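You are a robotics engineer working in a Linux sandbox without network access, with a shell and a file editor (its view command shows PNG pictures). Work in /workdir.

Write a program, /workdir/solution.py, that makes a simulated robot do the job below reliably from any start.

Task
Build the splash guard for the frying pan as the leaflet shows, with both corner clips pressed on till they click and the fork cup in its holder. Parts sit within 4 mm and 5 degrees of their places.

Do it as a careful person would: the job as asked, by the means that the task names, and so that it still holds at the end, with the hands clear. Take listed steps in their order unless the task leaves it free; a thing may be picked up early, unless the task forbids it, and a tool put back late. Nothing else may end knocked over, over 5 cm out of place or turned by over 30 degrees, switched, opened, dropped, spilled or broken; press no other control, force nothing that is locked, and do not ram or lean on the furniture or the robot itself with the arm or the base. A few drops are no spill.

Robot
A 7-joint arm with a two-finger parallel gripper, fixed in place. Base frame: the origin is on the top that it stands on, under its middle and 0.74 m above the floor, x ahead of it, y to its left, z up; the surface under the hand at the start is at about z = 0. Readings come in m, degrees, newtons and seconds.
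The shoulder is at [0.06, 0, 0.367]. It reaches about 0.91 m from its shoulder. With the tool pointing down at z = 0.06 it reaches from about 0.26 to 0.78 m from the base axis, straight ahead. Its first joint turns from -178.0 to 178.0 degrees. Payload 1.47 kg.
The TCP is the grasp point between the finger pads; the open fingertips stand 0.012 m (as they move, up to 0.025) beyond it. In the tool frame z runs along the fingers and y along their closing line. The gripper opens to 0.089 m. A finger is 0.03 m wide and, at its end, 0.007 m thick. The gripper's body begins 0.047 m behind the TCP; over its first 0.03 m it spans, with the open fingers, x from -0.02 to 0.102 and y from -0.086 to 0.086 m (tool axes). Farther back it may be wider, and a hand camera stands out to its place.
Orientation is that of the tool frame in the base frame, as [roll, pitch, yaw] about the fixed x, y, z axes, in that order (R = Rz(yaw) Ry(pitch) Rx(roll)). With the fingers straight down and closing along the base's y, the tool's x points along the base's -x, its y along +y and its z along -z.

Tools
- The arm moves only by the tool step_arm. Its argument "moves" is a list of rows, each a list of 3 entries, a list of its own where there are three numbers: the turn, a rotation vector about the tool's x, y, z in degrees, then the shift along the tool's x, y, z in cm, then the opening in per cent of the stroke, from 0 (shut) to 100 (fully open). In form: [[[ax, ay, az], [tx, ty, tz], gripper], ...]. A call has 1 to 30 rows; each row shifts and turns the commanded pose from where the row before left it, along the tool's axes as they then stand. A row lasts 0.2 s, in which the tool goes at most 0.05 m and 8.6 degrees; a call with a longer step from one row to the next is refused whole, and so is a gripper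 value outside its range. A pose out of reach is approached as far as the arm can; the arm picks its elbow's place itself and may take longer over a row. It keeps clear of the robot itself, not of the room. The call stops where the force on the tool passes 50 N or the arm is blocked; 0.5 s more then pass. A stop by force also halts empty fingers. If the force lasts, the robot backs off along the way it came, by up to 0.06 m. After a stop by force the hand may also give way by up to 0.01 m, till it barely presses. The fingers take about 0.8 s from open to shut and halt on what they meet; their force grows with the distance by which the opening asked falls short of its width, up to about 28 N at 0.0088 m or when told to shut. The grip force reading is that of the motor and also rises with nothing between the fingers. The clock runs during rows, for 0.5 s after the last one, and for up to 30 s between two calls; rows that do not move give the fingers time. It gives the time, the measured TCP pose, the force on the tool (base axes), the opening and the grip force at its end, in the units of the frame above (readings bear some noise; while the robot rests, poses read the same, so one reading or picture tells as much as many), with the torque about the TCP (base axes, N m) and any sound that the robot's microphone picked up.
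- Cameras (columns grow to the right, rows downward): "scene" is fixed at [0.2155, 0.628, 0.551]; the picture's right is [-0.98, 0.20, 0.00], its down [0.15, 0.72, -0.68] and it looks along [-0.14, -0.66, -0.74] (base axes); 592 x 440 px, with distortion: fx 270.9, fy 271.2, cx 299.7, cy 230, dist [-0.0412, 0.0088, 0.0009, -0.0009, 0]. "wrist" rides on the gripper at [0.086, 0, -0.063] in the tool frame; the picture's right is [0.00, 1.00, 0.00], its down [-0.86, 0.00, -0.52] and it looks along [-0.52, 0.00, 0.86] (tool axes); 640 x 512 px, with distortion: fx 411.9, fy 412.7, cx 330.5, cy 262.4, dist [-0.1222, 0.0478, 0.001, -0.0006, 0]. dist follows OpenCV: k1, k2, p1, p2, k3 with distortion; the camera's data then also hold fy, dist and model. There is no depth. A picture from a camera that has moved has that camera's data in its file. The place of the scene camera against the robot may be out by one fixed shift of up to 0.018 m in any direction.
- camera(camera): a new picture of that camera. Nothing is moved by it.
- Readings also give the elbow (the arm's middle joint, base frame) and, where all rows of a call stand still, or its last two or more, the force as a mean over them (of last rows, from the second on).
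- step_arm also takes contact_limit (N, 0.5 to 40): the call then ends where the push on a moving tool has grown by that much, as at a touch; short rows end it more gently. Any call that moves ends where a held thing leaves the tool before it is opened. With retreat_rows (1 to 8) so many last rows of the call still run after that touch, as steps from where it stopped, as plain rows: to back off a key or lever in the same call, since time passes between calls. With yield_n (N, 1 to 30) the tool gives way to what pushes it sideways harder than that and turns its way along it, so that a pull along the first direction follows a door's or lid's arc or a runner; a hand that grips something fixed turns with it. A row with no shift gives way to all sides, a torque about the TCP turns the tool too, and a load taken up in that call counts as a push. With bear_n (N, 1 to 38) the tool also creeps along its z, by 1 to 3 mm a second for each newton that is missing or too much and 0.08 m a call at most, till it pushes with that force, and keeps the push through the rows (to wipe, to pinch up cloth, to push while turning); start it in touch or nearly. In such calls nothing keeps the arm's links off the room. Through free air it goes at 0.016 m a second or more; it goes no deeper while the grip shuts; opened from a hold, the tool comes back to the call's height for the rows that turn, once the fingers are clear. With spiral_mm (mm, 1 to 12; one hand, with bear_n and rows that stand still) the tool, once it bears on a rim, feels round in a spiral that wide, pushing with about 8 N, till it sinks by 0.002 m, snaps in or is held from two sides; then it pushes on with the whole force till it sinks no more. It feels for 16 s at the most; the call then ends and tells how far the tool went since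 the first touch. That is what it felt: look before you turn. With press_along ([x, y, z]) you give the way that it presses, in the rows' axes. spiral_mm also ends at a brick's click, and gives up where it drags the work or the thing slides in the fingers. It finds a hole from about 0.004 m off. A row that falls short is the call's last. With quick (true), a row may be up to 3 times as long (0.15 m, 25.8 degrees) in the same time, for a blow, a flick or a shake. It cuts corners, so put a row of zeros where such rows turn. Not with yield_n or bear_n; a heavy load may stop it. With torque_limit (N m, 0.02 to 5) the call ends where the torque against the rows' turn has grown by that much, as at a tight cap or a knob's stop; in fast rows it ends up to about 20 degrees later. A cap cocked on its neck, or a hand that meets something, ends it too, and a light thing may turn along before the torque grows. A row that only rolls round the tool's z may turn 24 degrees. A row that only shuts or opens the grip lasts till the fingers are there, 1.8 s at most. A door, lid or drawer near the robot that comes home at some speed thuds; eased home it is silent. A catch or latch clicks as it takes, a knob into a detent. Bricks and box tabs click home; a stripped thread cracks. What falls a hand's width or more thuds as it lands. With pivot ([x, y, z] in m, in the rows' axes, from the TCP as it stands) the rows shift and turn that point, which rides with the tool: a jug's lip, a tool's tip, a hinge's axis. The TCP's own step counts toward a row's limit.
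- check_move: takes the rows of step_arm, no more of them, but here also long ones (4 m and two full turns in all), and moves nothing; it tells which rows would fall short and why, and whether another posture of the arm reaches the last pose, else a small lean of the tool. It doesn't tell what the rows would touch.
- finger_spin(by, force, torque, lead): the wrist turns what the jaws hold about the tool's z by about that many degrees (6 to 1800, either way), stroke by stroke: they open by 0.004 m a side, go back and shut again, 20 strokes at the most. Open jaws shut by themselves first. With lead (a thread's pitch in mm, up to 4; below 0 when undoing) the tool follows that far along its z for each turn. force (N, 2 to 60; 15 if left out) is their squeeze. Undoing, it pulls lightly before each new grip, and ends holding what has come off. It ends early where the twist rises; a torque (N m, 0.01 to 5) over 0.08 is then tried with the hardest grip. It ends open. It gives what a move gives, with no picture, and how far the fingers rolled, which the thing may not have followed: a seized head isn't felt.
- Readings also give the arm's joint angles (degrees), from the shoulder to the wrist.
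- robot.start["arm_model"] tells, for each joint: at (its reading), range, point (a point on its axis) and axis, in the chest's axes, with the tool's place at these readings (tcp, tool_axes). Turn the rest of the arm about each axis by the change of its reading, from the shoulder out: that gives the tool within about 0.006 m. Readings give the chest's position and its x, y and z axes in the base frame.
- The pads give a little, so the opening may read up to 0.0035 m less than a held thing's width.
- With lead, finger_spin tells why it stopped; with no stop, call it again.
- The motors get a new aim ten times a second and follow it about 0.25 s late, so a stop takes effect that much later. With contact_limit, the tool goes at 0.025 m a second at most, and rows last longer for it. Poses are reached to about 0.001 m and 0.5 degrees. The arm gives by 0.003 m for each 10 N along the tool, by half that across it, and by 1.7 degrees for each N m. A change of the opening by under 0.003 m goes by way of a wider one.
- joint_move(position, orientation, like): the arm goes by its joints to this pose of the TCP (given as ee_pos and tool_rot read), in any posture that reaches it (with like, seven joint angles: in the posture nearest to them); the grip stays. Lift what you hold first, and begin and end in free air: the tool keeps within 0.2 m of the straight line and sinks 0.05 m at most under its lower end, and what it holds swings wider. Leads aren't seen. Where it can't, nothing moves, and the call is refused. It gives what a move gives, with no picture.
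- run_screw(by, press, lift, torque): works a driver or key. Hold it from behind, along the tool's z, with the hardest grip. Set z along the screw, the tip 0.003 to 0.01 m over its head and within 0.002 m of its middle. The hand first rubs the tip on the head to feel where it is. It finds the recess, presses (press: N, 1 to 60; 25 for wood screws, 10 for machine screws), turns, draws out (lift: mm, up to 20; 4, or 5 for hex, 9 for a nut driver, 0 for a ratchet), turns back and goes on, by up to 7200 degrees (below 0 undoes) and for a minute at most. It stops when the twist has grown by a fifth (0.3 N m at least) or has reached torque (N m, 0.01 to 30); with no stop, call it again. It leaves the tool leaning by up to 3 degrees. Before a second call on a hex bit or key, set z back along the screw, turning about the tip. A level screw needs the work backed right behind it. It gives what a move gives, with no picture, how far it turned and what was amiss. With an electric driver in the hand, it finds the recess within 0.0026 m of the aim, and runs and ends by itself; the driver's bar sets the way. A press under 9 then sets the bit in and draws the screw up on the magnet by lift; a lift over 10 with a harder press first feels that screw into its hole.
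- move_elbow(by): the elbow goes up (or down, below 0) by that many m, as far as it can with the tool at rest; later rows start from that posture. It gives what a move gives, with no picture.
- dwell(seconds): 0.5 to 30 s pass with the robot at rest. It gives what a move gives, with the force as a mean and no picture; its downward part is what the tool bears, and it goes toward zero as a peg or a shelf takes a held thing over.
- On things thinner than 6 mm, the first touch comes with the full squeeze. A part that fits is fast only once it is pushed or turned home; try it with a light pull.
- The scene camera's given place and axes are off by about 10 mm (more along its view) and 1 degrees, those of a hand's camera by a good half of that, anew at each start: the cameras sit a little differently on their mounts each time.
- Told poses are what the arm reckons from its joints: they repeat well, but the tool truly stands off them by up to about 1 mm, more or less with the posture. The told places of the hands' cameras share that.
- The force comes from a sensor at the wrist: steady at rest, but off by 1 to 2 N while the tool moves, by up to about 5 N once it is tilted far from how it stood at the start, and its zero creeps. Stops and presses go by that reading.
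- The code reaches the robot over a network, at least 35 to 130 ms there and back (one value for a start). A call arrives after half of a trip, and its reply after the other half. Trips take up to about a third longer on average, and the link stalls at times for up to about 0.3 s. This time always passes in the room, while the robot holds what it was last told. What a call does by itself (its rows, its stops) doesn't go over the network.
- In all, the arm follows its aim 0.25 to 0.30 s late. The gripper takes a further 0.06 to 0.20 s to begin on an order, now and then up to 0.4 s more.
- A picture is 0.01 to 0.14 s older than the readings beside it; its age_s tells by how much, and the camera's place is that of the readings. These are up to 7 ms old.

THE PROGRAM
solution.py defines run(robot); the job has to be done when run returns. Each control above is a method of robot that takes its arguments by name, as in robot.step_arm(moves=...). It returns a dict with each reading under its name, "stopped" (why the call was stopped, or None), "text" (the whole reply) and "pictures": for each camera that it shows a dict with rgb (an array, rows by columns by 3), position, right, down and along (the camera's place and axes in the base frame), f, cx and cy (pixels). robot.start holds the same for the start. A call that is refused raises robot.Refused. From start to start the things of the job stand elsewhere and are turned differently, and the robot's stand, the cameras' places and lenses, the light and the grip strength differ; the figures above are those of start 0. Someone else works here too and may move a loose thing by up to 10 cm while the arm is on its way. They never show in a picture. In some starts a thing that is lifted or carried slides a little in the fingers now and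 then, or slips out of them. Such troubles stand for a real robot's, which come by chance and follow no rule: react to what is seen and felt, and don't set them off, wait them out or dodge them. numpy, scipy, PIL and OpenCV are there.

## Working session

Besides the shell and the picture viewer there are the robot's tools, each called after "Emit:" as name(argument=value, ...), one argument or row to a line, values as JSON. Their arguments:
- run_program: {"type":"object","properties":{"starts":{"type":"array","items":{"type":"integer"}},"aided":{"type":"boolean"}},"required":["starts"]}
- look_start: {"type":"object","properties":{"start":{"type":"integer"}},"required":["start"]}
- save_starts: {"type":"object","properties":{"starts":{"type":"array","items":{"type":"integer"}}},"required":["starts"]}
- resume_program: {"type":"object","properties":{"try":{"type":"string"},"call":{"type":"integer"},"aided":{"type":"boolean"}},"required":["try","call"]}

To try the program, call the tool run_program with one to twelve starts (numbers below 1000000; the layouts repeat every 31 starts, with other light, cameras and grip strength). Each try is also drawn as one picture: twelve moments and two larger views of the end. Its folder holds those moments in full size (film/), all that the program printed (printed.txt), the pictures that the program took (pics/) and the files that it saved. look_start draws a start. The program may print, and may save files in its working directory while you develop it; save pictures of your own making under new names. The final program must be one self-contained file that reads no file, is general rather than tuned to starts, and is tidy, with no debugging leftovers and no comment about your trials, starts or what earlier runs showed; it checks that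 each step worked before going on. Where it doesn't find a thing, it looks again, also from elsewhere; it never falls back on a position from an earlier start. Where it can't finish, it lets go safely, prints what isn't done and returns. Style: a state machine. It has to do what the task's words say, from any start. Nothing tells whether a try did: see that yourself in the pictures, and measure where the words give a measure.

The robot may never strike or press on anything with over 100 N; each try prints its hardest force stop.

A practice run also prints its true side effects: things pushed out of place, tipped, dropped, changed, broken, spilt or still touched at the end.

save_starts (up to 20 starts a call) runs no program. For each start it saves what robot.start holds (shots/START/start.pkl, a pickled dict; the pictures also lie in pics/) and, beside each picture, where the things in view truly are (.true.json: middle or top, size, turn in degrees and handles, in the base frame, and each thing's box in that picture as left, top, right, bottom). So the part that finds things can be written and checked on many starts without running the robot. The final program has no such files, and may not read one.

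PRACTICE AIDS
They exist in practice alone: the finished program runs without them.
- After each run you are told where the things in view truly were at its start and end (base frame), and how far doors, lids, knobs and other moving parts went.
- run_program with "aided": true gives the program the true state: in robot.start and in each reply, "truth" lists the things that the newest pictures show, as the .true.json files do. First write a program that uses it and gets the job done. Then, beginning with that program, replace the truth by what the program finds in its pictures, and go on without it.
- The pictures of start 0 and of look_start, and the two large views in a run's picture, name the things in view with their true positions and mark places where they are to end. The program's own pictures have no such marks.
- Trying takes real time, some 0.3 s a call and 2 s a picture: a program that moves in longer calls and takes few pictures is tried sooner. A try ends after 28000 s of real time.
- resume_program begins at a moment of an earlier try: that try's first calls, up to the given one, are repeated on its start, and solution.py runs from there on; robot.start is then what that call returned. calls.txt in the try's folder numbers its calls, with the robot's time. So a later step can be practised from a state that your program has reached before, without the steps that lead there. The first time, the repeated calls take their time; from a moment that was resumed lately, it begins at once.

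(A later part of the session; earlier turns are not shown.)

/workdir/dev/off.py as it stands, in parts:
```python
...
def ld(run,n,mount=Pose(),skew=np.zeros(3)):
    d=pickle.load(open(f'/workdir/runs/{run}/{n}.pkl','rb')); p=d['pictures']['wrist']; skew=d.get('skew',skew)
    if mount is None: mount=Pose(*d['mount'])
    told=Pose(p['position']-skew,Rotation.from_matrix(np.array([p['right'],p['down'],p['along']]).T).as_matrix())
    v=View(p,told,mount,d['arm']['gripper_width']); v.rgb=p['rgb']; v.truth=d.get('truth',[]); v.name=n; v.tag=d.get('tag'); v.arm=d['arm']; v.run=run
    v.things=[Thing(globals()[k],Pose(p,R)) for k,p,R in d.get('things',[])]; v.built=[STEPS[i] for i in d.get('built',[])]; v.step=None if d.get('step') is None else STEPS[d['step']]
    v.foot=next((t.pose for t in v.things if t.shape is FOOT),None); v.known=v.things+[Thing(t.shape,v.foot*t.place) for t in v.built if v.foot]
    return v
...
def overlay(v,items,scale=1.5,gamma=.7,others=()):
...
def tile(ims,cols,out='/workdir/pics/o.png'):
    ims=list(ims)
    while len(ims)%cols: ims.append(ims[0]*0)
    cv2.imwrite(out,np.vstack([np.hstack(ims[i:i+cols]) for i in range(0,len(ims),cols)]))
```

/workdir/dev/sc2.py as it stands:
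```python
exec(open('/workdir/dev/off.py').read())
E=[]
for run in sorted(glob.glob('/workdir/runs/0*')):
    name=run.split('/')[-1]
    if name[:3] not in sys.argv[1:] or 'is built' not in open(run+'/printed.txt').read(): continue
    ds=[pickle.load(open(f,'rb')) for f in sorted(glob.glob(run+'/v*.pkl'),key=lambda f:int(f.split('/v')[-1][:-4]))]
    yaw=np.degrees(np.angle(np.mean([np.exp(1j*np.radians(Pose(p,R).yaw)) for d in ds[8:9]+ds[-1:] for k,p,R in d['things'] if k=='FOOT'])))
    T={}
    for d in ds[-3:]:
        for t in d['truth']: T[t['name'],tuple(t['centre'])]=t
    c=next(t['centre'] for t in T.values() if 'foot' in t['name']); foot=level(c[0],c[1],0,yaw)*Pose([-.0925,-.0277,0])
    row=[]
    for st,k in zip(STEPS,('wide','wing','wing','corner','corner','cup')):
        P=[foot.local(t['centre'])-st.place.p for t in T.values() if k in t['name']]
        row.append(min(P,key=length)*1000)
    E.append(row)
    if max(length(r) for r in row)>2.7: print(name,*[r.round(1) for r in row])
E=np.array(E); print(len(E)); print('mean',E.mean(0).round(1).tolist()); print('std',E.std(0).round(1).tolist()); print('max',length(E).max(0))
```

```bash
cd /workdir; for s in 287; do echo == $s; tail -n 48 runs/029_start$s/log.txt | cut -c1-220; done; grep -h "edge" runs/029_*/log.txt | awk '{print $2,$6}' | sort | tr '\n' ';'
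```

```text
== 287
   foot [-0.351  0.171] 0.05 true-est[-3.0 0.1 -0.0] tilt 0/0 | held [-0.8  0.3 -1.2] [ -0.  -12.7   0. ] true-est[-3.1 -1.7 -1.8] tilt 13/1
   lower gap 17.4 xy [0.3  0.45] F [0.6, -0.3, 1.1]  stopped in row 4: the force on the tool chang
   foot [0.532 0.4  ] -0.07 true-est[-3.6 -0.2 -0.0] tilt 0/0 | held [-0.8  0.3 -1.2] [ -0.  -12.8   0.1] true-est[-3.2 -1.2 -2.5] tilt 0/13
   lower gap 17.5 xy [-0.029 -0.002] F [0.2, -0.2, 1.4]  stopped in row 4: the force on the tool chang
   foot [0.363 0.356] -0.09 true-est[-4.0 -0.4 -0.0] tilt 0/0 | held [-1.   0.3 -1. ] [ -0.  -12.8   0.1] true-est[-3.1 -1.3 -2.7] tilt 0/13
   lower gap 3.5 xy [-0.651  0.103] F [0.0, -0.6, 0.2]  stopped in row 4: the force on the tool chang
 461.8 check    v61 the other clip
   at_place the other clip True [ 2.383 -1.046  0.268] [-0. -0.  0.] 0.80 true-est[-3.6 1.0 0.7] tilt 0/1
 462.8 examine  v62 the fork cup
 462.8 plan     v62 the fork cup
   from [0.304 0.568 0.05 ] tilt 0 to [0.408 0.416 0.053] lean 0 0 cost 24 
 462.8 approach v62 the fork cup
   !! Setback there is no free way for the arm [0.2421, 0.1075, 0.2602] 0.0499
 462.8 recover  v62 the fork cup
 464.6 search   v62 the fork cup
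   !! Setback there is no free way for the arm [0.2413, 0.1072, 0.2945] 0.0888
 466.2 recover  v62 the fork cup
 466.2 search   v62 the fork cup
   !! Setback there is no free way for the arm [0.2413, 0.1072, 0.2945] 0.0888
 469.8 recover  v62 the fork cup
 469.8 search   v62 the fork cup
   !! Setback there is no free way for the arm [0.2413, 0.1072, 0.2945] 0.0888
 473.5 recover  v62 the fork cup
 473.5 search   v62 the fork cup
   !! Setback there is no free way for the arm [0.2413, 0.1072, 0.2945] 0.0888
 477.2 recover  v62 the fork cup
 477.2 search   v62 the fork cup
   !! Setback there is no free way for the arm [0.2413, 0.1072, 0.2945] 0.0888
 480.9 recover  v62 the fork cup
 480.9 search   v62 the fork cup
   !! Setback there is no free way for the arm [0.2413, 0.1072, 0.2945] 0.0888
 484.6 recover  v62 the fork cup
 484.6 search   v62 the fork cup
   !! Setback there is no free way for the arm [0.2413, 0.1072, 0.2945] 0.0888
 488.1 recover  v62 the fork cup
 488.1 search   v62 the fork cup
   !! Setback there is no free way for the arm [0.2413, 0.1072, 0.2945] 0.0888
 491.7 recover  v62 the fork cup
 491.7 search   v62 the fork cup
   !! Setback there is no free way for the arm [0.2413, 0.1072, 0.2945] 0.0888
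 495.2 recover  v62 the fork cup
 495.2 search   v62 the fork cup
   !! Setback there is no free way for the arm [0.2413, 0.1072, 0.2945] 0.0888
 498.7 recover  v62 the fork cup
 498.7 search   v62 the fork cup
   !! Setback there is no free way for the arm [0.2413, 0.1072, 0.2945] 0.0888
 502.3 recover  v62 the fork cup
 502.3 give_up  v62 the fork cup
0.71 [89];0.93 [56];0.94 [54];0.94 [54];0.95 [55];0.95 [55];0.96 [56];0.96 [56];0.97 [54];0.97 [55];0.97 [55];0.97 [55];0.97 [55];0.97 [55];0.97 [55];0.97 [55];0.97 [56];0.97 [57];0.98 [55];0.98 [55];0.98 [55];0.98 [55];0.98 [55];0.98 [56];0.98 [56];0.98 [57];0.99 [55];0.99 [55];0.99 [55];0.99 [56];0.99 [56];0.99 [56];0.99 [56];0.99 [56];0.99 [57];
```

```bash
cd /workdir && for s in 288 289; do echo == $s; grep -v "^   \(face\|over\|foot\|find\)" runs/029_start$s/log.txt | head -n 75 | cut -c1-200; done
```

```text
== 288
   0.0 survey   v00 
   mount [-4.542  4.764 -6.624] [-0.17   0.02  -0.301] skew [ 0.7 -0.7 -0.2] ['foot', 'leaflet', 'panel', 'clip', 'panel', 'wing', 'wing', 'cup', 'clip', 'clip']
  36.4 examine  v08 the wide panel
  55.6 plan     v09 the wide panel
   from [ 0.32  -0.075  0.083] tilt 2 to [0.245 0.259 0.091] lean 2 0 cost 18 
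  55.6 approach v09 the wide panel
  65.5 grip     v10 the wide panel
   width 0.0028 held [ 0.53   0.    -0.835]
  73.0 carry    v10 the wide panel
   edge 0.97 v11 under tcp [54]
  80.5 seat     v12 the wide panel
   lower gap -0.3 xy [0.45  0.243] F [0.1, 0.1, -0.9]  stopped in row 10: the force on the tool chan
  95.7 check    v13 the wide panel
   at_place the wide panel True [ 0.163 -1.373 -0.768] [ 0.8 -0.   0.1] 0.94 true-est[-0.1 0.3 0.8] tilt 1/1
  99.3 examine  v14 the wing by the holder
 102.6 plan     v15 the wing by the holder
   from [0.308 0.035 0.083] tilt 2 to [0.347 0.39  0.091] lean 2 0 cost 13 
 102.6 approach v15 the wing by the holder
 111.7 grip     v16 the wing by the holder
   width 0.0028 held [ 0.645  0.    -0.404]
 119.6 carry    v16 the wing by the holder
   !! Mishap the wing by the holder has slipped out of the fingers [0.3084, 0.0354, 0.2492] 0.0
 122.7 recover  v17 the wing by the holder
 125.8 search   v17 the wing by the holder
   at_place the wing by the holder none
 145.9 examine  v21 the wing by the holder
 150.8 plan     v22 the wing by the holder
   from [0.308 0.032 0.083] tilt 2 to [0.346 0.39  0.091] lean 2 0 cost 15 
 150.8 approach v22 the wing by the holder
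 160.7 grip     v23 the wing by the holder
   width 0.0028 held [ 0.825  0.    -0.595]
 168.0 carry    v23 the wing by the holder
   edge 0.95 v24 under tcp [55]
 175.0 seat     v25 the wing by the holder
   lower gap 0.2 xy [1.164 0.728] F [-0.1, -0.2, 0.2]  stopped in row 4: the force on the tool chang
 191.3 check    v26 the wing by the holder
   at_place the wing by the holder True [-0.62   0.742  0.068] [-0.  -0.  -0.1] 0.84 true-est[0.3 -0.1 -0.1] tilt 0/0
 194.8 examine  v27 the other wing
 198.7 plan     v28 the other wing
   from [ 0.314 -0.02   0.083] tilt 2 to [0.335 0.12  0.091] lean 2 0 cost 6 
 198.7 approach v28 the other wing
 207.5 grip     v29 the other wing
   width 0.0028 held [ 0.619  0.    -0.08 ]
 215.4 carry    v29 the other wing
   !! Mishap the other wing has slipped out of the fingers [0.3132, -0.0196, 0.3505] 0.0
 219.7 recover  v30 the other wing
 222.1 search   v30 the other wing
   at_place the other wing none
 240.5 examine  v34 the other wing
 247.1 plan     v35 the other wing
   from [ 0.317 -0.028  0.083] tilt 3 to [0.336 0.12  0.091] lean 3 0 cost 8 
 247.1 approach v35 the other wing
 256.6 grip     v36 the other wing
   width 0.0028 held [0.977 0.    0.002]
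 264.3 carry    v36 the other wing
   edge 0.96 v37 under tcp [56]
   !! Mishap the other wing has slipped out of the fingers [0.3358, 0.1206, 0.3497] 0.0
 271.1 recover  v38 the other wing
 273.3 search   v38 the other wing
   at_place the other wing none
   GONE v54 splash guard foot [ 0.245  0.259 -0.   ] true-est[-0.3 0.3 0.0] tilt 0/0
   !! DeadEnd the other wing is nowhere to be seen [0.4274, 0.5172, 0.3258] 0.0887
 419.4 recover  v62 the other wing
 419.4 search   v62 the other wing
   at_place the other wing none
   GONE v76 splash guard foot [0.244 0.259 0.002] true-est[-0.4 0.4 -0.9] tilt 1/0
   !! DeadEnd the other wing is nowhere to be seen [0.3057, 0.6936, 0.3342] 0.0887
 575.8 recover  v86 the other wing
 575.8 search   v86 the other wing
   at_place the other wing none
   GONE v98 splash guard foot [0.244 0.259 0.002] true-est[-0.5 0.4 -1.1] tilt 1/0
   !! DeadEnd the other wing is nowhere to be seen [0.1798, 0.4072, 0.3263] 0.0887
 722.0 recover  v110 the other wing
 722.0 search   v110 the other wing
   at_place the other wing none
== 289
   0.0 survey   v00 
   mount [-0.35  -2.396 -6.467] [-0.854 -0.084 -0.667] skew [ 0.     1.061 -0.2  ] ['foot', 'leaflet', 'panel', 'clip', 'panel', 'wing', 'wing', 'cup', 'clip', 'clip']
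  36.2 examine  v08 the wide panel
  55.6 plan     v09 the wide panel
   from [ 0.31  -0.047  0.084] tilt 2 to [0.209 0.302 0.091] lean 2 0 cost 18 
  55.6 approach v09 the wide panel
  65.4 grip     v10 the wide panel
   width 0.0028 held [-0.093 -0.    -0.145]
  73.0 carry    v10 the wide panel
   edge 0.99 v11 under tcp [56]
   !! Mishap the held thing left the tool; the commanded pose is now the measured one [0.2473, 0.267, 0.352] 0.0
  80.6 recover  v12 the wide panel
  82.8 search   v12 the wide panel
   at_place the wide panel none
   GONE v22 guard wing [0.317 0.008 0.084] true-est[-1.0 2.9 -1.2] tilt 2/4
   !! DeadEnd the wide panel is nowhere to be seen [0.4172, -0.2204, 0.3087] 0.0888
 212.2 recover  v36 the wide panel
 212.2 search   v36 the wide panel
   at_place the wide panel none
   GONE v44 guard wing [0.316 0.01  0.083] true-est[0.0 0.8 0.1] tilt 3/4
   !! DeadEnd the wide panel is nowhere to be seen [0.313, 0.3275, 0.3257] 0.0888
 341.3 recover  v60 the wide panel
 341.3 search   v60 the wide panel
   at_place the wide panel none
   GONE v66 guard wing [0.316 0.011 0.083] true-est[-0.3 -0.0 0.1] tilt 2/4
   !! DeadEnd the wide panel is nowhere to be seen [0.2564, 0.6553, 0.3255] 0.0888
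 468.4 recover  v84 the wide panel
 468.4 search   v84 the wide panel
   at_place the wide panel none
   GONE v88 guard wing [0.316 0.01  0.083] true-est[0.4 1.1 0.0] tilt 3/4
   !! DeadEnd the wide panel is nowhere to be seen [0.1501, 0.599, 0.3255] 0.0888
 595.7 give_up  v108 the wide panel
```

```bash
cd /workdir && cat > dev/tmp.py <<'E'
exec(open('/workdir/dev/off.py').read())
ims=[]
for run,names in (('029_start288',['v38','v39','v44']),('029_start289',['v22','v23','v24'])):
    for n in names:
        v=ld(run,n,None)
        ims.append(overlay(v,[],scale=1))
        for t in v.truth:
            if 'guard wing' in t['name'] or 'wide' in t['name']: print(run,n,t)
tile(ims,3)
E
python3 dev/tmp.py | cut -c1-260 | awk '!s[$4$5$6$7$8$9$10$11]++' | head -20
```

```text
029_start288 v38 {'name': 'wide guard panel', 'centre': [0.244, 0.26, 0.091], 'size': [0.29, 0.003, 0.15], 'yaw': 88.0, 'tilt': 1, 'foot_top_z': [0.016, 0.166]}
029_start288 v38 {'name': 'guard wing', 'centre': [0.295, 0.096, 0.07], 'size': [0.188, 0.003, 0.15], 'yaw': -170.0, 'tilt': 22, 'foot_top_z': [0.0, 0.141]}
029_start288 v38 {'name': 'guard wing', 'centre': [0.346, 0.39, 0.091], 'size': [0.188, 0.003, 0.15], 'yaw': 178.0, 'tilt': 0, 'foot_top_z': [0.016, 0.166]}
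029_start289 v22 {'name': 'wide guard panel', 'centre': [0.328, -0.023, 0.096], 'size': [0.29, 0.003, 0.15], 'yaw': 5.0, 'tilt': 29, 'foot_top_z': [0.005, 0.187]}
029_start289 v22 {'name': 'guard wing', 'centre': [0.316, 0.011, 0.083], 'size': [0.188, 0.003, 0.15], 'yaw': 173.0, 'tilt': 4, 'foot_top_z': [0.008, 0.158]}
029_start289 v22 {'name': 'guard wing', 'centre': [0.322, 0.063, 0.083], 'size': [0.188, 0.003, 0.15], 'yaw': 173.0, 'tilt': 2, 'foot_top_z': [0.008, 0.158]}
```

View /workdir/pics/o.png

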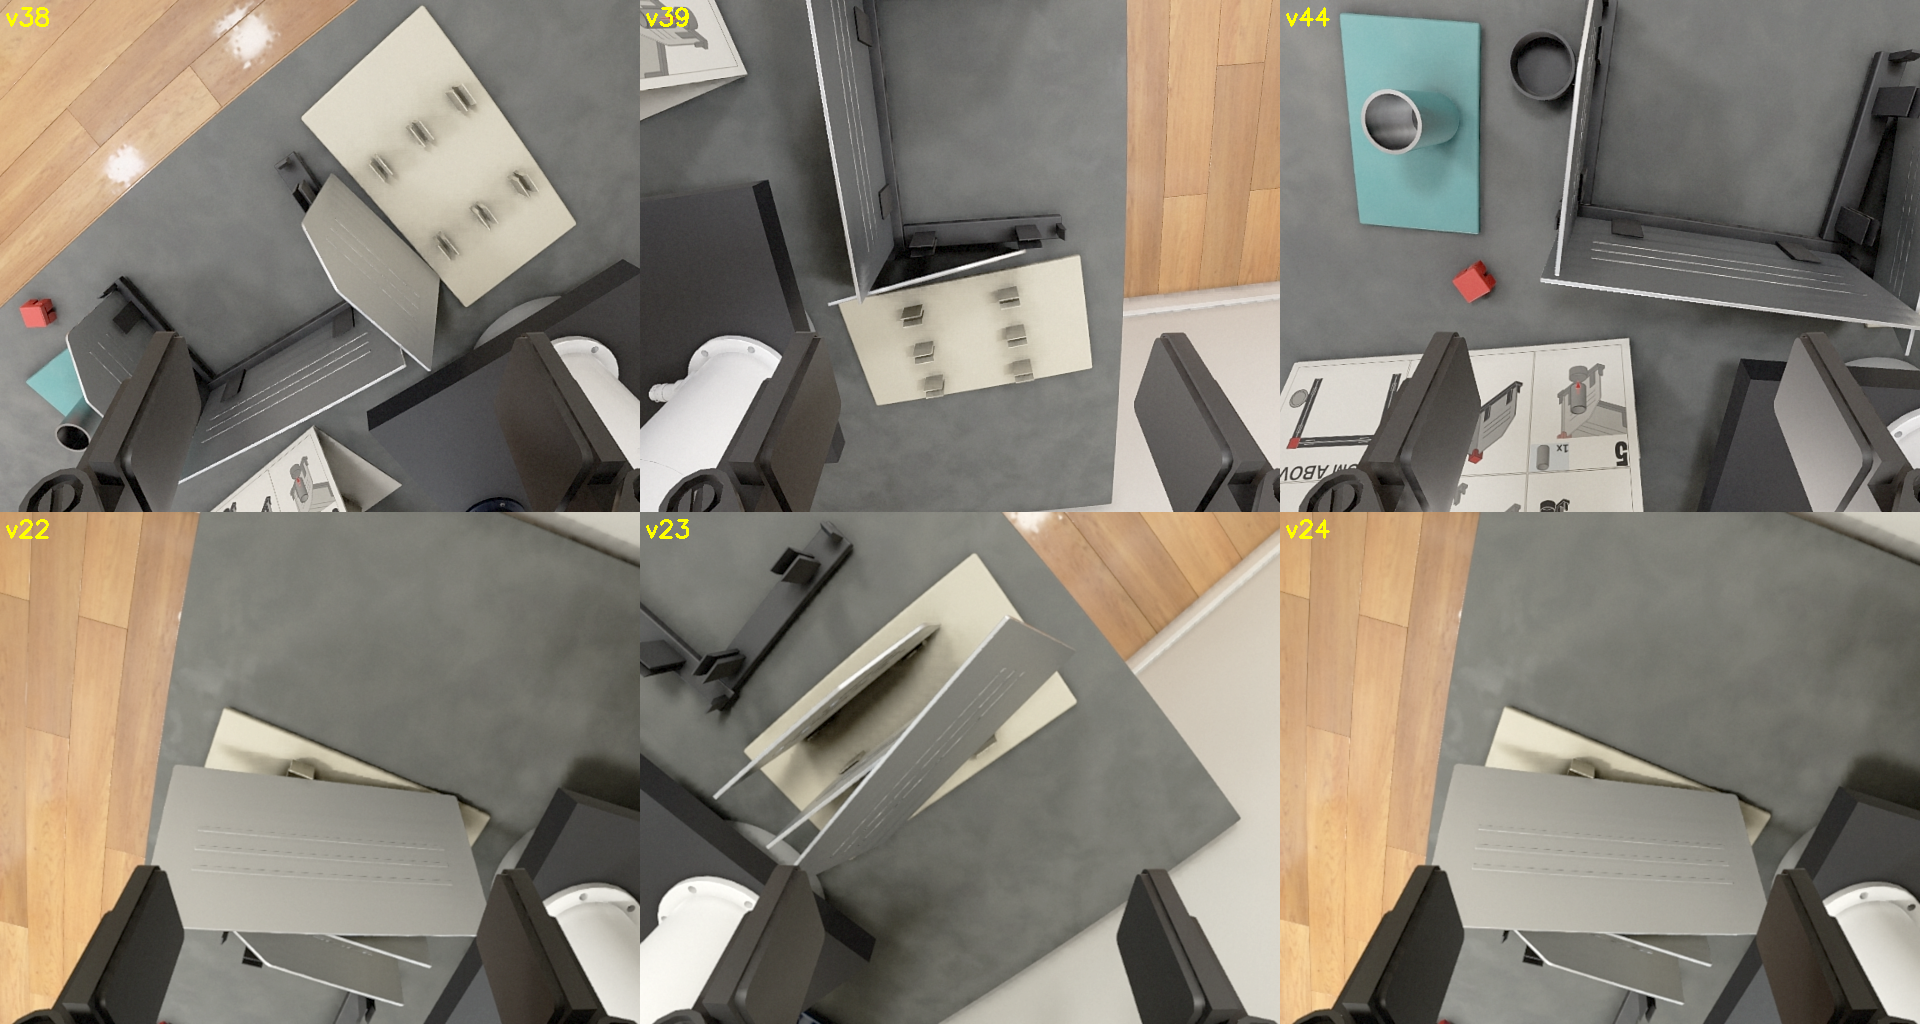

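```bash
cd /workdir && cat src/f_plan.py; sed -n 1,200p src/b_shapes.py
```

```text
# ------------------------------------------------------------------------------ planning

# How a part is handled: its width, how much wider the fingers open round it, the height on its
# axis at which it is held and how far inside the fingertips, the hand's pitches, the turns about
# its axis under which it looks the same, and how far over the grip the hand stops to look.
Handling = namedtuple("Handling", "width slack hold inset pitches turns hover")
ANY_PITCH = sorted(range(-180, 180, 15), key=abs)
HANDLING = {WIDE: Handling(0.003, 0.015, 0.055, 0.0245, (0, 15, 30), (0, 180), 0.13),
            WING: Handling(0.003, 0.015, 0.055, 0.0245, (0, 15, 30), (0,), 0.13),
            CLIP: Handling(0.030, 0.020, 0.0035, 0.0, ANY_PITCH, range(0, 360, 90), 0.085),
            CUP: Handling(0.0475, 0.020, 0.018, 0.008, ANY_PITCH, range(0, 360, 15), 0.085)}
CARRY_HEIGHT = 0.22     # of a carried part's lowest point: over the finished guard
STEEPEST = 62           # the hand's greatest lean
LEAST_ROOM = 0.002
GIVES = 0.0, 0.005      # how much of the margin round the hand is given up: as a rule, and at need

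Step = namedtuple("Step", "name shape place")
STEPS = [Step("the wide panel", WIDE, level(0, 0, 0.091, 90)),
         Step("the wing by the holder", WING, level(0.0965, ARM_Y, 0.091, 0)),
         Step("the other wing", WING, level(0.0965, -ARM_Y, 0.091, 0)),
         Step("the clip by the holder", CLIP, level(0, ARM_Y, 0.164, 0)),
         Step("the other clip", CLIP, level(0, -ARM_Y, 0.164, 0)),
         Step("the fork cup", CUP, level(*RING[:2], 0.0525, 0))]

# A stop is a part's pose with the tool's pose and the joints straight over it.  A transfer
# takes a part from one stop to another, with grip as the tool's pose in the part's frame.
Stop = namedtuple("Stop", "pose top joints cost")
Transfer = namedtuple("Transfer", "thing grip pick place cost")


def alike(shape, pose):
    """The poses in which the part looks the same."""
    if shape is CUP and lies(pose):
        pose = pose * Pose(R=turn(z=bearing(pose.R[2])))
    return [pose * Pose(R=turn(z=angle)) for angle in HANDLING[shape].turns]


def fits_round(shape, grip):
    """Whether the part goes between the fingers and stays clear of the rest of the hand."""
    how = HANDLING[shape]
    return span(shape, grip) + how.slack < STROKE and clearance(
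        placed(grip, hand_balls(how.width)[2:]), [Thing(shape, Pose())]) > 0


@lru_cache(maxsize=None)
def grips(shape, pitch):
    """The tool's poses in the part's frame for this pitch of the hand."""
    how = HANDLING[shape]
    hold = how.hold if abs(pitch) <= 90 else -how.hold
    options = (Pose([0, 0, hold], pointing_down(heading, pitch))
               * Pose([0, 0, how.inset - tip_reach(how.width)])
               for heading in ((0, 180) if shape is WING else (0,)))
    return [grip for grip in options if fits_round(shape, grip)]


def cheapest(options):
    return min(filter(None, options), key=lambda option: option.cost, default=None)


def span(shape, grip):
    """How wide the part is between the fingers of this grip."""
    return np.ptp(shape.corners @ grip.R[:, 1])


class Planner:
    """Chooses how one part is gripped, so that it can be both taken and put down."""

    def __init__(self, arm, obstacles, failed, give=0.0):
        self.chain, self.joints, self.give = arm.chain, arm.joints, give
        self.obstacles, self.failed, self.stops = obstacles, failed, {}

    def stop(self, shape, pose, grip):
        """The hand's way straight down to a part at pose; None if it is not free."""
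        tool, width = pose * grip, span(shape, grip) + HANDLING[shape].slack
        lean = angle_between(tool.R[:, 2], -UP)
        if lean > STEEPEST or abs(tool.R[2, 1]) > 0.3:
            return None
        top = tool.shifted(UP * max(CARRY_HEIGHT - pose(shape.corners)[:, 2].min(), 0.05))
        balls = gripper_balls(width, self.give)
        swept = [placed(tool.at_height(z), balls) for z in np.arange(tool.p[2], top.p[2], 0.01)]
        hand_room = min(clearance(np.vstack(swept), FIXTURES + self.obstacles), 0.02)
        tried = sum(length(top.p - other.p) < 0.02 and length(turn_of(top.R.T @ other.R)) < 10
                    for other in self.failed)
        for joints in self.chain.postures(tool) if hand_room >= LEAST_ROOM else ():
            room, wrist = hand_room, joints[4]
            for z in np.linspace(tool.p[2], top.p[2], 4):
                joints = self.chain.solve(tool.at_height(z), joints)
                if joints is None or abs(joints[4] - wrist) > 70:
                    break
                room = min(room, self.chain.room(joints, width, self.obstacles) + self.give)
            else:
                if room >= LEAST_ROOM:
                    strain = abs(joints[2]) / 2 + max(abs(joints[6]) - 155, 0)
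                    cost = lean + strain + 1500 * (0.02 - room) + 60 * tried
                    return Stop(pose, top, joints, cost)
        return None

    def stops_at(self, shape, pose, grip):
        key = tuple(np.r_[pose.p, pose.R.ravel(), grip.p, grip.R.ravel()].round(4))
        if key not in self.stops:
            options = (self.stop(shape, same, grip) for same in alike(shape, pose))
            self.stops[key] = [stop for stop in options if stop]
        return self.stops[key]

    def transfer(self, thing, grip, pick, put):
        swing = np.abs(np.diff([self.joints, pick.joints, put.joints], axis=0)).max(1)
        return Transfer(thing, grip, pick, put, pick.cost + put.cost + swing @ [0.02, 0.08])

    def easiest(self, transfers, best=None):
        """Of the transfers that cost less than best, the cheapest with a free way; or best."""
        better = [transfer for transfer in transfers if not best or transfer.cost < best.cost]
        for transfer in sorted(better, key=lambda option: option.cost)[:4]:
            (shape, _), grip, pick, put, _ = transfer
            room = partial(self.chain.room, width=span(shape, grip), obstacles=self.obstacles,
                           load=Thing(shape, grip.inverse()))
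            if self.chain.route(pick.joints, put.joints, room):
                return transfer
        return best

    def direct(self, thing, place):
        """The easiest transfer of the thing to place, if there is one."""
        shape, best = thing.shape, None
        for pitch in HANDLING[shape].pitches:
            if best and best.cost < 2 * abs(pitch) - thing.pose.tilt - place.tilt:
                break
            best = self.easiest((self.transfer(thing, grip, pick, put)
                                 for grip in grips(shape, pitch)
                                 for pick in self.stops_at(shape, thing.pose, grip)
                                 for put in self.stops_at(shape, place, grip)), best)
        return best

    def free_spots(self, near):
        """Level places among the other things, in easy reach and with room round them."""
        sides = [pose.p[1] for shape, pose in self.obstacles if shape in (FOOT, RACK, MAT)]
        points = box(np.arange(0.22, 0.45, 0.02), np.arange(min(sides), max(sides) + 0.2, 0.02),
                     [0.03])
        rooms = np.min([shape.distance(pose.local(points)) for shape, pose in
                        FIXTURES[1:] + self.obstacles if shape is not MAT], 0)
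        order = np.argsort(0.5 * np.abs(length((points - SHOULDER)[:, :2]) - 0.55)
                           + 0.1 * length(points - near) - np.minimum(rooms, 0.17))
        spots, rim = [], circle(0.044, 0, 12)[0]
        for point in points[order][rooms[order] > 0.06]:
            if (len(spots) < 8 and all(length(point - spot) > 0.07 for spot in spots)
                    and len({ground(edge, self.obstacles) for edge in point + rim}) == 1):
                spots.append(point)
        return spots

    def aslant(self, thing):
        """The easiest grip and stop for the thing as it lies, from whatever side."""
        shape, pose = thing
        options = []
        for heading, pitch in itertools.product(range(0, 360, 15), (0, 15, -15, 30, 45)):
            grip = (Pose(R=pose.R.T @ pointing_down(pose.yaw + heading, pitch))
                    * Pose([0, 0, 0.003 - tip_reach(HANDLING[shape].width)]))
            pick = fits_round(shape, grip) and self.stop(shape, pose, grip)
            if pick:
                options.append((pick.cost + 2000 * span(shape, grip), grip, pick))
        return min(options, key=lambda option: option[0], default=(None,) * 3)[1:]

    def detour(self, thing, place):
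        """A transfer to a free spot from which the thing can go on to place: stood up if it
        can be, else laid down, else just taken out as it lies."""
        shape, goals = thing.shape, [place]
        grip, pick = self.aslant(thing)
        spots = self.free_spots(thing.pose.p) if pick else []
        for R, yaws in ((np.eye(3), (0, 30, 60)), (LYING, range(0, 360, 30)),
                        (thing.pose.R, range(0, 360, 30))):
            onward = list(goals)
            for spot in spots:
                poses = [resting(shape, turn(z=yaw) @ R, spot, self.obstacles) for yaw in yaws]
                poses = [pose for pose in poses
                         if any(self.direct(Thing(shape, pose), goal) for goal in onward)]
                best = cheapest(self.direct(thing, pose) for pose in poses)
                if not best and R is thing.pose.R:
                    puts = filter(None, (self.stop(shape, pose, grip) for pose in poses))
                    best = self.easiest(self.transfer(thing, grip, pick, put) for put in puts)
                if best:
                    return best
                goals += poses
        return None


# -------------------------------------------------------------------------------- shapes

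def box(x, y, z):
    return np.array(list(itertools.product(x, y, z)), float)


def prism(profile, half_width):
    """The corners of an (x, z) profile drawn out along y."""
    return np.array([[x, y, z] for x, z in profile for y in (-half_width, half_width)])


def circle(radius, z, count=48):
    """Points on a level circle, and its direction at each."""
    a = np.linspace(0, 2 * np.pi, count, endpoint=False)
    return (np.c_[radius * np.cos(a), radius * np.sin(a), np.full(count, z)],
            np.c_[-np.sin(a), np.cos(a), np.zeros(count)])


def drum(radius, low, high):
    return np.vstack([circle(radius, z, 24)[0] for z in (low, high)])


class Shape:
    """A thing made of convex pieces: points along its edges, and what it hides."""

    def __init__(self, pieces, spacing, smooth=(), rims=()):
        self.pieces, self.corners = pieces, np.vstack([*pieces, *smooth])
        self.hulls = [np.unique(ConvexHull(piece).equations.round(7), axis=0)
                      for piece in [*pieces, *smooth]]
        edges = [edge for piece in pieces for edge in self._edges(piece, spacing)] + list(rims)
        self.points, self.directions = (np.vstack(part) for part in zip(*edges))

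    @staticmethod
    def _edges(piece, spacing):
        hull = ConvexHull(piece)
        for i, k in itertools.product(range(len(hull.simplices)), range(3)):
            j = hull.neighbors[i, k]
            a, b = piece[np.delete(hull.simplices[i], k)]
            count = int(length(b - a) / spacing)
            if j > i and count > 1 and hull.equations[i, :3] @ hull.equations[j, :3] < 0.999:
                along = (np.arange(count)[:, None] + 0.5) / count
                yield a + along * (b - a), np.tile((b - a) / length(b - a), (count, 1))

    def edges(self, eye):
        return self.points, self.directions

    @property
    def balls(self):
        """Its edge points as balls (x, y, z, radius), for finding what it would touch."""
        return np.c_[self.points, np.zeros(len(self.points))][::2]

    def distance(self, points):
        """About how far each point is outside the shape; if far, outside the box round it."""
        low, high = self.corners.min(0), self.corners.max(0)
        rough = length(points - np.clip(points, low, high))
        near, gaps = rough < 0.08, []
        for hull in self.hulls if near.any() else ():
            beyond, upright = hull[:, :3] @ points[near].T + hull[:, 3:], np.abs(hull[:, 2]) < 0.01
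            aside, over = beyond[upright].max(0, initial=-1), beyond[~upright].max(0)
            gaps.append(np.hypot(np.maximum(aside, 0), np.maximum(over, 0))
                        + np.minimum(np.maximum(aside, over), 0))
        rough[near] = np.min(gaps, 0, initial=1.0)
        return rough

    def hides(self, points, eye):
        hidden = np.zeros(len(points), bool)
        for hull in self.hulls:
            inside = -(points @ hull[:, :3].T + hull[:, 3] + 3e-4)
            towards = (eye - points) @ hull[:, :3].T + 1e-12
            crossing = inside / towards
            enters = np.where(towards < 0, crossing, 0).max(1)
            hidden |= np.where(towards > 0, crossing, 1).min(1) > np.maximum(enters, 0)
        return hidden


class CupShape(Shape):
    """An open tube, whose side outline depends on where it is seen from."""

    def __init__(self):
        half = CUP_HEIGHT / 2
        rims = [circle(CUP_RADIUS, half), circle(CUP_RADIUS - 0.003, half),
                circle(CUP_RADIUS - ROUNDING, ROUNDING - half)]
        super().__init__([], 0, [drum(CUP_RADIUS, ROUNDING - half, half)], rims)

    def edges(self, eye):
        aside = np.degrees(np.arccos(CUP_RADIUS / max(length(eye[:2]), CUP_RADIUS)))
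        side = np.c_[np.full(24, CUP_RADIUS), np.zeros(24), np.linspace(-0.038, 0.038, 24)]
        sides = [side @ turn(z=bearing(eye) + sign * aside).T for sign in (-1, 1)]
        every = 1 if abs(eye[2]) > 0.4 * length(eye) else 3     # rims seen edge-on run together
        return (np.vstack([self.points[::every], *sides]),
                np.vstack([self.directions[::every], np.tile(UP, (48, 1))]))


# The foot's frame: origin on the table under the middle of the wide panel's slot, x along
# the arms towards the open end, y towards the cup holder.  Loose parts have theirs in the
# middle; a wing's x points to its cut corner.
PANEL_HEIGHT, WIDE_LENGTH, WING_LENGTH = 0.150, 0.290, 0.188
CLIP_WIDTH, CLIP_HEIGHT = 0.030, 0.024
CUP_RADIUS, CUP_HEIGHT = 0.024, 0.085
ROUNDING = 0.0006       # how far inside a sharp edge a rounded one shows
ARM_Y, JAW_TOP, RING_TOP = 0.135, 0.0655, 0.032
RING = np.array([0.1354, 0.1791, 0.0])
RACK_PITCH, BOARD_TOP = 0.055, 0.008


def foot_shape():
    jaw = [(0.0019, 0.016), (0.006, 0.016), (0.006, JAW_TOP), (0.005, JAW_TOP), (0.0019, 0.06)]
    stop = prism([(0, 0.016), (0.0054, 0.016), (0.0054, 0.0454), (0.004, 0.0454), (0, 0.0358)],
                 0.006)
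    pieces = [box((-0.0134, 0.0134), (-0.1526, 0.1526), (0, 0.0157))]
    for side in (-1, 1):
        y = side * ARM_Y
        pieces += [box((0.0134, 0.1982), (y - 0.0133, y + 0.0133), (0, 0.015)),
                   stop + [0.1914, y, 0], (stop[:, [1, 0, 2]] + [0, 0.1464, 0]) * [1, side, 1]]
        for face in (-1, 1):
            pieces.append(prism(jaw, 0.0139) * [face, 1, 1] + [0, side * 0.085, 0])
            pieces += [prism(jaw, 0.0118)[:, [1, 0, 2]] * [1, face, 1] + [x, y, 0]
                       for x in (0.0401, 0.1552)]
    rims = [(points + RING, along) for points, along in
            (circle(0.0292, RING_TOP), circle(0.0262, RING_TOP))]
    return Shape(pieces, 0.004, [drum(0.0292, 0, RING_TOP) + RING], rims)


def panel_shape(span, cut=(0.0, 0.0)):
    x, z = span / 2, PANEL_HEIGHT / 2
    profile = {(-x, z), (x - cut[0], z), (x, z - cut[1]), (x, -z), (-x, -z)}
    return Shape([prism(sorted(profile), 0.0015)], 0.004)


def clip_shape():
    w, h = CLIP_WIDTH / 2, CLIP_HEIGHT / 2
    leg = np.vstack([box((0.002, w), (0.002, w), (-0.007, 0.002)),
                     box((0.005, w), (0.005, w), (-h,))])
    legs = [leg * [x, y, 1] for x in (-1, 1) for y in (-1, 1)]
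    cap = box(*[(ROUNDING - w, w - ROUNDING)] * 2, (0.002 + ROUNDING, h - ROUNDING))
    return Shape([cap, *legs], 0.002)


def board_shape(x, y, *extras):
    return Shape([box((-x / 2, x / 2), (-y / 2, y / 2), (0, BOARD_TOP))], 0.005, extras)


FOOT, CLIP, CUP = foot_shape(), clip_shape(), CupShape()
WIDE, WING = panel_shape(WIDE_LENGTH), panel_shape(WING_LENGTH, (0.060, 0.040))
PANELS = WIDE, WING
RACK = board_shape(0.310, 0.170, box((-0.07, 0.07), (-0.061, 0.061), (BOARD_TOP, 0.038)))
MAT = board_shape(0.200, 0.130)
LEAFLET = Shape([prism([(0, 0), (-0.192, 0.265), (-0.192, 0)], 0.21)], 0.008)

Thing = namedtuple("Thing", "shape pose")
SHOULDER = np.array([0.06, 0.0, 0.367])
COUNTER, STAND, POST, COLUMN = (Thing(Shape([piece], 0.05), Pose()) for piece in (
    box((-2, 2), (-2, 2), (-0.1, 0)), box((-0.15, 0.138), (-0.14, 0.215), (0, 0.1)),
    drum(0.04, 0, 1.2) + [-0.11, 0.165, 0], drum(0.08, 0, 0.43) + SHOULDER * [1, 1, 0]))
FIXTURES = [COUNTER, STAND, POST]
```

```bash
cd /workdir && grep -n -B3 -A22 "carry .*the other clip" runs/029_start287/log.txt | cut -c1-200 | head -60; tail -n 30 runs/029_start287/calls.txt | cut -c1-250; head -30 dev/t3.py
```

```text
72-   over v32 [-1.4 -1.5  0.1] 0.79 true-est[-1.4 1.4 -0.1] tilt 0/0
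73- 259.8 grip     v33 the other clip
74-   width 0.03 held [ 0.471 -0.    -0.487]
75: 267.2 carry    v34 the other clip
76-   !! Mishap the other clip has slipped out of the fingers [0.4353, 0.5204, 0.1903] 0.0
77- 269.5 recover  v34 the other clip
78- 272.3 search   v34 the other clip
79-   foot [-0.732  1.34 ] -0.07 true-est[-2.6 -1.1 -0.0] tilt 0/0
80-   at_place the other clip none
81-   find corner clip ('corner clip', array([0.436, 0.52 , 0.02 ]), 0, 0.72, 'true-est[-2.5 -0.2 -0.0] tilt 0/0')
82- 290.6 examine  v38 the other clip
83- 290.6 plan     v38 the other clip
84-   from [0.436 0.52  0.02 ] tilt 0 to [0.242 0.117 0.164] lean 0 0 cost 26 
85- 290.6 approach v38 the other clip
86-   over v38 [ 0.6 -1.2  0.2] 0.89 true-est[-3.0 1.0 -0.2] tilt 0/0
87- 301.7 grip     v39 the other clip
88-   width 0.03 held [ 0.078  0.    -0.361]
89: 308.6 carry    v40 the other clip
90- 314.2 seat     v40 the other clip
91-   foot [ 0.845 -1.598] 0.06 true-est[-3.4 0.4 -0.0] tilt 0/0 | held [-3.1  0.1  2.3] [0. 0. 0.] true-est[-3.0 1.1 -0.6] tilt 0/1
92-   lower gap 0.8 xy [-0.568 -0.082] F [-0.7, 0.1, 1.3]  stopped in row 4: the force on the tool chang
93-   lower gap 0.6 xy [-0.168  0.518] F [-6.9, -2.7, 15.7]  no stop
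94- 324.8 check    v41 the other clip
95-   at_place the other clip False [2.574 3.408 0.542] [-0.1  0.   0. ] 0.82 true-est[-2.9 0.5 -0.5] tilt 0/0
96-   at_place the other clip False [2.492 3.694 1.028] [-0.1 -0.  -0. ] 0.76 true-est[-2.8 0.2 -1.0] tilt 0/0
97- 333.9 press    v44 the other clip
98-   lower gap -0.7 xy [-0.297  0.171] F [-4.8, -2.8, 13.3]  no stop
99- 347.4 check    v44 the other clip
100-   at_place the other clip False [1.277 4.716 0.874] [-0.1 -0.   0.2] 0.77 true-est[-1.7 -0.9 -0.9] tilt 0/0
101-   at_place the other clip False [1.597 4.647 1.073] [-0.1 -0.   0.1] 0.76 true-est[-2.0 -0.8 -1.1] tilt 0/0
102- 355.9 press    v47 the other clip
103-   lower gap -0.8 xy [0.203 0.271] F [-4.9, -3.3, 13.9]  no stop
104- 370.1 check    v47 the other clip
105-   at_place the other clip False [1.253 4.518 0.865] [-0.1 -0.   0.2] 0.77 true-est[-1.7 -0.7 -0.9] tilt 0/0
106-   at_place the other clip False [1.578 4.468 1.034] [-0.1 -0.   0.1] 0.75 true-est[-2.0 -0.6 -1.0] tilt 0/0
107- 378.6 press    v50 the other clip
108-   lower gap -0.8 xy [0.303 0.371] F [-4.8, -3.0, 14.0]  no stop
109- 392.8 check    v50 the other clip
110-   at_place the other clip False [1.194 4.726 0.885] [-0.1 -0.   0.2] 0.78 true-est[-2.6 -0.9 -0.9] tilt 0/0
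111-   at_place the other clip False [1.507 4.675 1.067] [-0.2  0.   0.1] 0.74 true-est[-2.9 -0.8 -1.1] tilt 0/0
--
120-   over v56 [ 0.5 -1.   0.5] 0.82 true-est[-2.7 -0.0 -1.5] tilt 0/0
121- 429.5 grip     v57 the other clip
122-   width 0.03 held [0.871 0.    0.2  ]
123: 435.9 carry    v58 the other clip
124- 438.3 seat     v58 the other clip
125-   foot [-0.351  0.171] 0.05 true-est[-3.0 0.1 -0.0] tilt 0/0 | held [-0.8  0.3 -1.2] [ -0.  -12.7   0. ] true-est[-3.1 -1.7 -1.8] tilt 13/1
126-   lower gap 17.4 xy [0.3  0.45] F [0.6, -0.3, 1.1]  stopped in row 4: the force on the tool chang
127-   foot [0.532 0.4  ] -0.07 true-est[-3.6 -0.2 -0.0] tilt 0/0 | held [-0.8  0.3 -1.2] [ -0.  -12.8   0.1] true-est[-3.2 -1.2 -2.5] tilt 0/13
128-   lower gap 17.5 xy [-0.029 -0.002] F [0.2, -0.2, 1.4]  stopped in row 4: the force on the tool chang
129-   foot [0.363 0.356] -0.09 true-est[-4.0 -0.4 -0.0] tilt 0/0 | held [-1.   0.3 -1. ] [ -0.  -12.8   0.1] true-est[-3.1 -1.3 -2.7] tilt 0/13
130-   lower gap 3.5 xy [-0.651  0.103] F [0.0, -0.6, 0.2]  stopped in row 4: the force on the tool chang
131- 461.8 check    v61 the other clip
132-   at_place the other clip True [ 2.383 -1.046  0.268] [-0. -0.  0.] 0.80 true-est[-3.6 1.0 0.7] tilt 0/1
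133- 462.8 examine  v62 the fork cup
134- 462.8 plan     v62 the fork cup
135-   from [0.304 0.568 0.05 ] tilt 0 to [0.408 0.416 0.053] lean 0 0 cost 24 
136- 462.8 approach v62 the fork cup
137-   !! Setback there is no free way for the arm [0.2421, 0.1075, 0.2602] 0.0499
138- 462.8 recover  v62 the fork cup
250 439.4 s camera
251 441.0 s step_arm
252 445.1 s step_arm
253 446.4 s step_arm
254 447.5 s dwell
255 447.5 s camera
256 448.7 s step_arm
257 451.7 s step_arm
258 453.1 s step_arm
259 454.2 s dwell
260 454.2 s camera
261 455.4 s step_arm
262 459.0 s step_arm
263 460.4 s step_arm
264 461.8 s step_arm
265 462.8 s dwell
266 462.9 s camera
267 464.6 s step_arm
268 466.2 s step_arm
269 469.8 s step_arm
270 473.5 s step_arm
271 477.2 s step_arm
272 480.9 s step_arm
273 484.6 s step_arm
274 488.1 s step_arm
275 491.7 s step_arm
276 495.2 s step_arm
277 498.7 s step_arm
278 502.3 s step_arm
279 506.1 s step_arm
exec(open('/workdir/dev/off.py').read())
import json
def world(s):
    T={}
    for f in glob.glob(f'/workdir/shots/{s}/pics/*.true.json'):
        d=json.load(open(f)); d=d if isinstance(d,list) else d.get('things',d)
        for t in d: T[(t['name'],tuple(t['centre']))]=t
    for f in glob.glob(f'/workdir/runs/0[01][08234]_start{s}/[sv]0[0-6].pkl')+glob.glob(f'/workdir/runs/008_start{s}/s[12].pkl'):
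        for t in pickle.load(open(f,'rb'))['truth']: T[(t['name'],tuple(t['centre']))]=t
    K=[]
    for t in T.values():
        n=t['name']; x,y,z=t['centre']; yaw=t['yaw']
        if 'foot' in n: foot=level(x,y,0,yaw-90)*Pose([-.0925,-.0277,0]); K.append(Thing(FOOT,foot))
        elif 'wide' in n: K.append(Thing(WIDE,level(x,y,z,yaw)))
        elif 'wing' in n: K.append(Thing(WING,level(x,y,z,yaw+180)))
        elif 'cup' in n: K.append(Thing(CUP,Pose([x,y,z],turn(z=180)@LYING) if t['tilt']>45 else level(x,y,z,0)))
        elif n=='corner clip': K.append(Thing(CLIP,level(x,y,z,yaw)))
        elif 'slotted' in n: K.append(Thing(RACK,level(x,y,0,yaw-90)))
        elif 'teal' in n: K.append(Thing(MAT,level(x,y,0,yaw-90)))
        elif 'leaflet' in n: K.append(Thing(LEAFLET,level(x,y,0,yaw-90)*Pose([.096,0,0])))
    return foot,K
class A: pass
if __name__=='__main__':
  for s in sys.argv[1:]:
    st=pickle.load(open(f'/workdir/shots/{s}/start.pkl','rb')); arm=A(); arm.chain=Chain(st); arm.joints=np.array([40,-10,0,120,0,60,40.])
    foot,K=world(s); built=[]; out=[]
    for t in K:
        if t.shape is RACK: arm.chain.walls[1]=min(WALLS[1],t.pose.p[1]-BEYOND_RACK)
    for step in STEPS:
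        place=foot*step.place
```

```bash
cd /workdir && sed -n 1,72p runs/029_start287/log.txt | cut -c1-200; sed -n 111,120p runs/029_start287/log.txt | cut -c1-200; python3 dev/sc2.py 029 | tail -15
```

```text
   0.0 survey   v00 
   mount [ 2.208 10.502  4.481] [ 0.382  0.407 -0.085] skew [-2.9  1.5 -1.3] ['foot', 'leaflet', 'panel', 'clip', 'panel', 'wing', 'wing', 'cup', 'clip', 'clip']
  38.3 examine  v08 the wide panel
   face v08 [ 0.1  0.1 -0. ] 0.85 true-est[-2.2 0.6 -0.1] tilt 2/2
  57.0 plan     v09 the wide panel
   from [ 0.371 -0.082  0.083] tilt 2 to [0.255 0.251 0.091] lean 2 0 cost 16 
  57.0 approach v09 the wide panel
   over v09 [ 0.   0.1 -0. ] 0.94 true-est[-2.2 0.5 -0.1] tilt 2/2
  67.1 grip     v10 the wide panel
   width 0.0029 held [ 0.575  0.    -0.373]
  74.7 carry    v10 the wide panel
   edge 0.98 v11 under tcp [55]
  82.1 seat     v12 the wide panel
   lower gap 0.6 xy [-1.063  1.203] F [-1.0, 0.1, -1.5]  stopped in row 10: the force on the tool chan
  97.1 check    v13 the wide panel
   at_place the wide panel True [-0.797 -0.709 -0.393] [ 0.1 -0.  -0. ] 0.95 true-est[-3.8 0.2 0.4] tilt 0/0
 100.6 examine  v14 the wing by the holder
   face v14 [-0.2 -0.7 -0. ] 0.76 true-est[-2.7 0.9 -0.4] tilt 2/2
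   face v14 [ 0.5 -0.3 -0. ] 0.89 true-est[-2.6 0.6 -0.8] tilt 2/2
 104.0 plan     v15 the wing by the holder
   from [0.373 0.028 0.084] tilt 2 to [0.364 0.376 0.091] lean 2 0 cost 13 
 104.0 approach v15 the wing by the holder
   over v15 [ 0.   0.2 -0. ] 0.94 true-est[-2.6 0.4 -0.8] tilt 2/2
 113.3 grip     v16 the wing by the holder
   width 0.0029 held [ 0.191  0.    -0.507]
 120.9 carry    v16 the wing by the holder
   edge 0.98 v17 under tcp [55]
 128.6 seat     v18 the wing by the holder
   foot [-0.511 -0.656] 0.05 true-est[-2.4 -0.0 -0.0] tilt 0/0 | held [ 0.2  0.  -0.5] [0. 0. 0.] true-est[-8.4 1.1 -1.0] tilt 0/0
   lower gap 0.8 xy [0.806 0.477] F [0.1, 0.0, 0.1]  stopped in row 4: the force on the tool chang
 145.6 check    v19 the wing by the holder
   at_place the wing by the holder True [-1.311 -1.819  0.1  ] [-0.3  0.1  0.1] 0.84 true-est[-0.8 1.2 -0.1] tilt 0/1
 149.1 examine  v20 the other wing
   face v20 [ 0.1  1.6 -0.1] 0.92 true-est[-2.8 -0.7 -0.3] tilt 2/2
 152.7 plan     v21 the other wing
   from [ 0.372 -0.025  0.083] tilt 2 to [0.338 0.107 0.091] lean 2 0 cost 6 
 152.7 approach v21 the other wing
   over v21 [-0.  -0.5  0. ] 0.96 true-est[-2.8 -0.2 -0.3] tilt 2/2
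 161.6 grip     v22 the other wing
   width 0.0029 held [-0.496 -0.     0.084]
 169.2 carry    v22 the other wing
   edge 0.97 v23 under tcp [55]
 175.7 seat     v24 the other wing
   foot [-0.897  1.301] -0.48 true-est[-1.6 -0.6 -0.0] tilt 0/0 | held [-0.5 -0.   0.1] [0. 0. 0.] true-est[-8.3 0.6 0.4] tilt 0/0
   lower gap 0.8 xy [ 0.596 -0.326] F [1.0, 0.2, -0.6]  stopped in row 4: the force on the tool chang
 191.6 check    v25 the other wing
   at_place the other wing True [ 0.732 -0.301  0.033] [-0.  -0.   0.2] 0.90 true-est[-2.9 0.1 -0.0] tilt 0/0
 195.2 examine  v26 the clip by the holder
 195.2 plan     v26 the clip by the holder
   from [0.514 0.289 0.012] tilt 0 to [0.267 0.386 0.164] lean 0 0 cost 22 
 195.2 approach v26 the clip by the holder
   over v26 [ 0.4 -1.4  0.4] 0.85 true-est[-3.3 1.3 -0.4] tilt 0/0
 206.1 grip     v27 the clip by the holder
   width 0.03 held [-0.667  0.    -0.313]
 213.4 carry    v28 the clip by the holder
 218.1 seat     v28 the clip by the holder
   foot [ 1.596 -1.399] 0.4 true-est[-3.1 0.2 -0.0] tilt 0/0 | held [-2.1  0.3 -1.9] [ 0.  0. -0.] true-est[-3.3 0.2 -1.6] tilt 0/0
   lower gap 15.7 xy [-0.282  1.14 ] F [-0.2, 0.1, 0.7]  stopped in row 4: the force on the tool chang
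   foot [0.182 0.072] -0.01 true-est[-3.3 0.1 -0.0] tilt 0/0 | held [-2.1  0.4 -2. ] [ 0.   0.1 -0. ] true-est[-2.5 0.2 -1.4] tilt 0/0
   lower gap 1.8 xy [-0.302  0.228] F [-0.4, -0.7, 1.1]  stopped in row 5: the force on the tool chang
   lower gap 1.6 xy [-0.202  1.428] F [-4.4, -5.7, 16.6]  no stop
 235.8 check    v30 the clip by the holder
   at_place the clip by the holder True [1.678 2.939 0.268] [-0.  -0.  -0.1] 0.75 true-est[-2.2 0.8 -0.3] tilt 0/0
 236.8 press    v31 the clip by the holder
   lower gap -0.8 xy [0.228 0.609] F [-0.8, -3.5, 10.3]  no stop
 248.3 check    v31 the clip by the holder
   at_place the clip by the holder True [0.463 3.01  0.222] [0.  0.  0.1] 0.79 true-est[-2.0 0.7 -0.2] tilt 0/0
 249.3 examine  v32 the other clip
 249.3 plan     v32 the other clip
   from [0.436 0.52  0.02 ] tilt 0 to [0.243 0.116 0.164] lean 0 0 cost 27 
 249.3 approach v32 the other clip
   over v32 [-1.4 -1.5  0.1] 0.79 true-est[-1.4 1.4 -0.1] tilt 0/0
   at_place the other clip False [1.507 4.675 1.067] [-0.2  0.   0.1] 0.74 true-est[-2.9 -0.8 -1.1] tilt 0/0
 401.3 press    v53 the other clip
   lower gap -0.9 xy [0.003 0.171] F [-5.3, -3.6, 14.2]  no stop
 415.1 check    v53 the other clip
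   at_place the other clip False [1.343 4.871 0.908] [-0.1 -0.   0.2] 0.79 true-est[-1.8 -1.1 -0.9] tilt 0/0
   at_place the other clip False [1.794 4.855 0.991] [-0.1  0.  -0. ] 0.74 true-est[-2.2 -1.0 -1.0] tilt 0/0
 423.7 plan     v56 the other clip
   from [0.245 0.12  0.165] tilt 0 to [0.243 0.115 0.164] lean 0 0 cost 36 
 423.7 approach v56 the other clip
   over v56 [ 0.5 -1.   0.5] 0.82 true-est[-2.7 -0.0 -1.5] tilt 0/0
9
mean [[0.5, 0.2, 0.0], [0.9, 0.4, 0.0], [0.4, 0.4, 0.0], [0.8, 0.3, 0.0], [0.3, 0.3, 0.0], [0.7, -0.4, 0.5]]
std [[0.3, 0.5, 0.0], [0.8, 0.4, 0.0], [0.6, 0.3, 0.0], [0.6, 0.6, 0.0], [0.6, 0.5, 0.0], [0.5, 0.7, 0.0]]
max [1.33 1.81 1.43 2.37 1.19 2.13]
```

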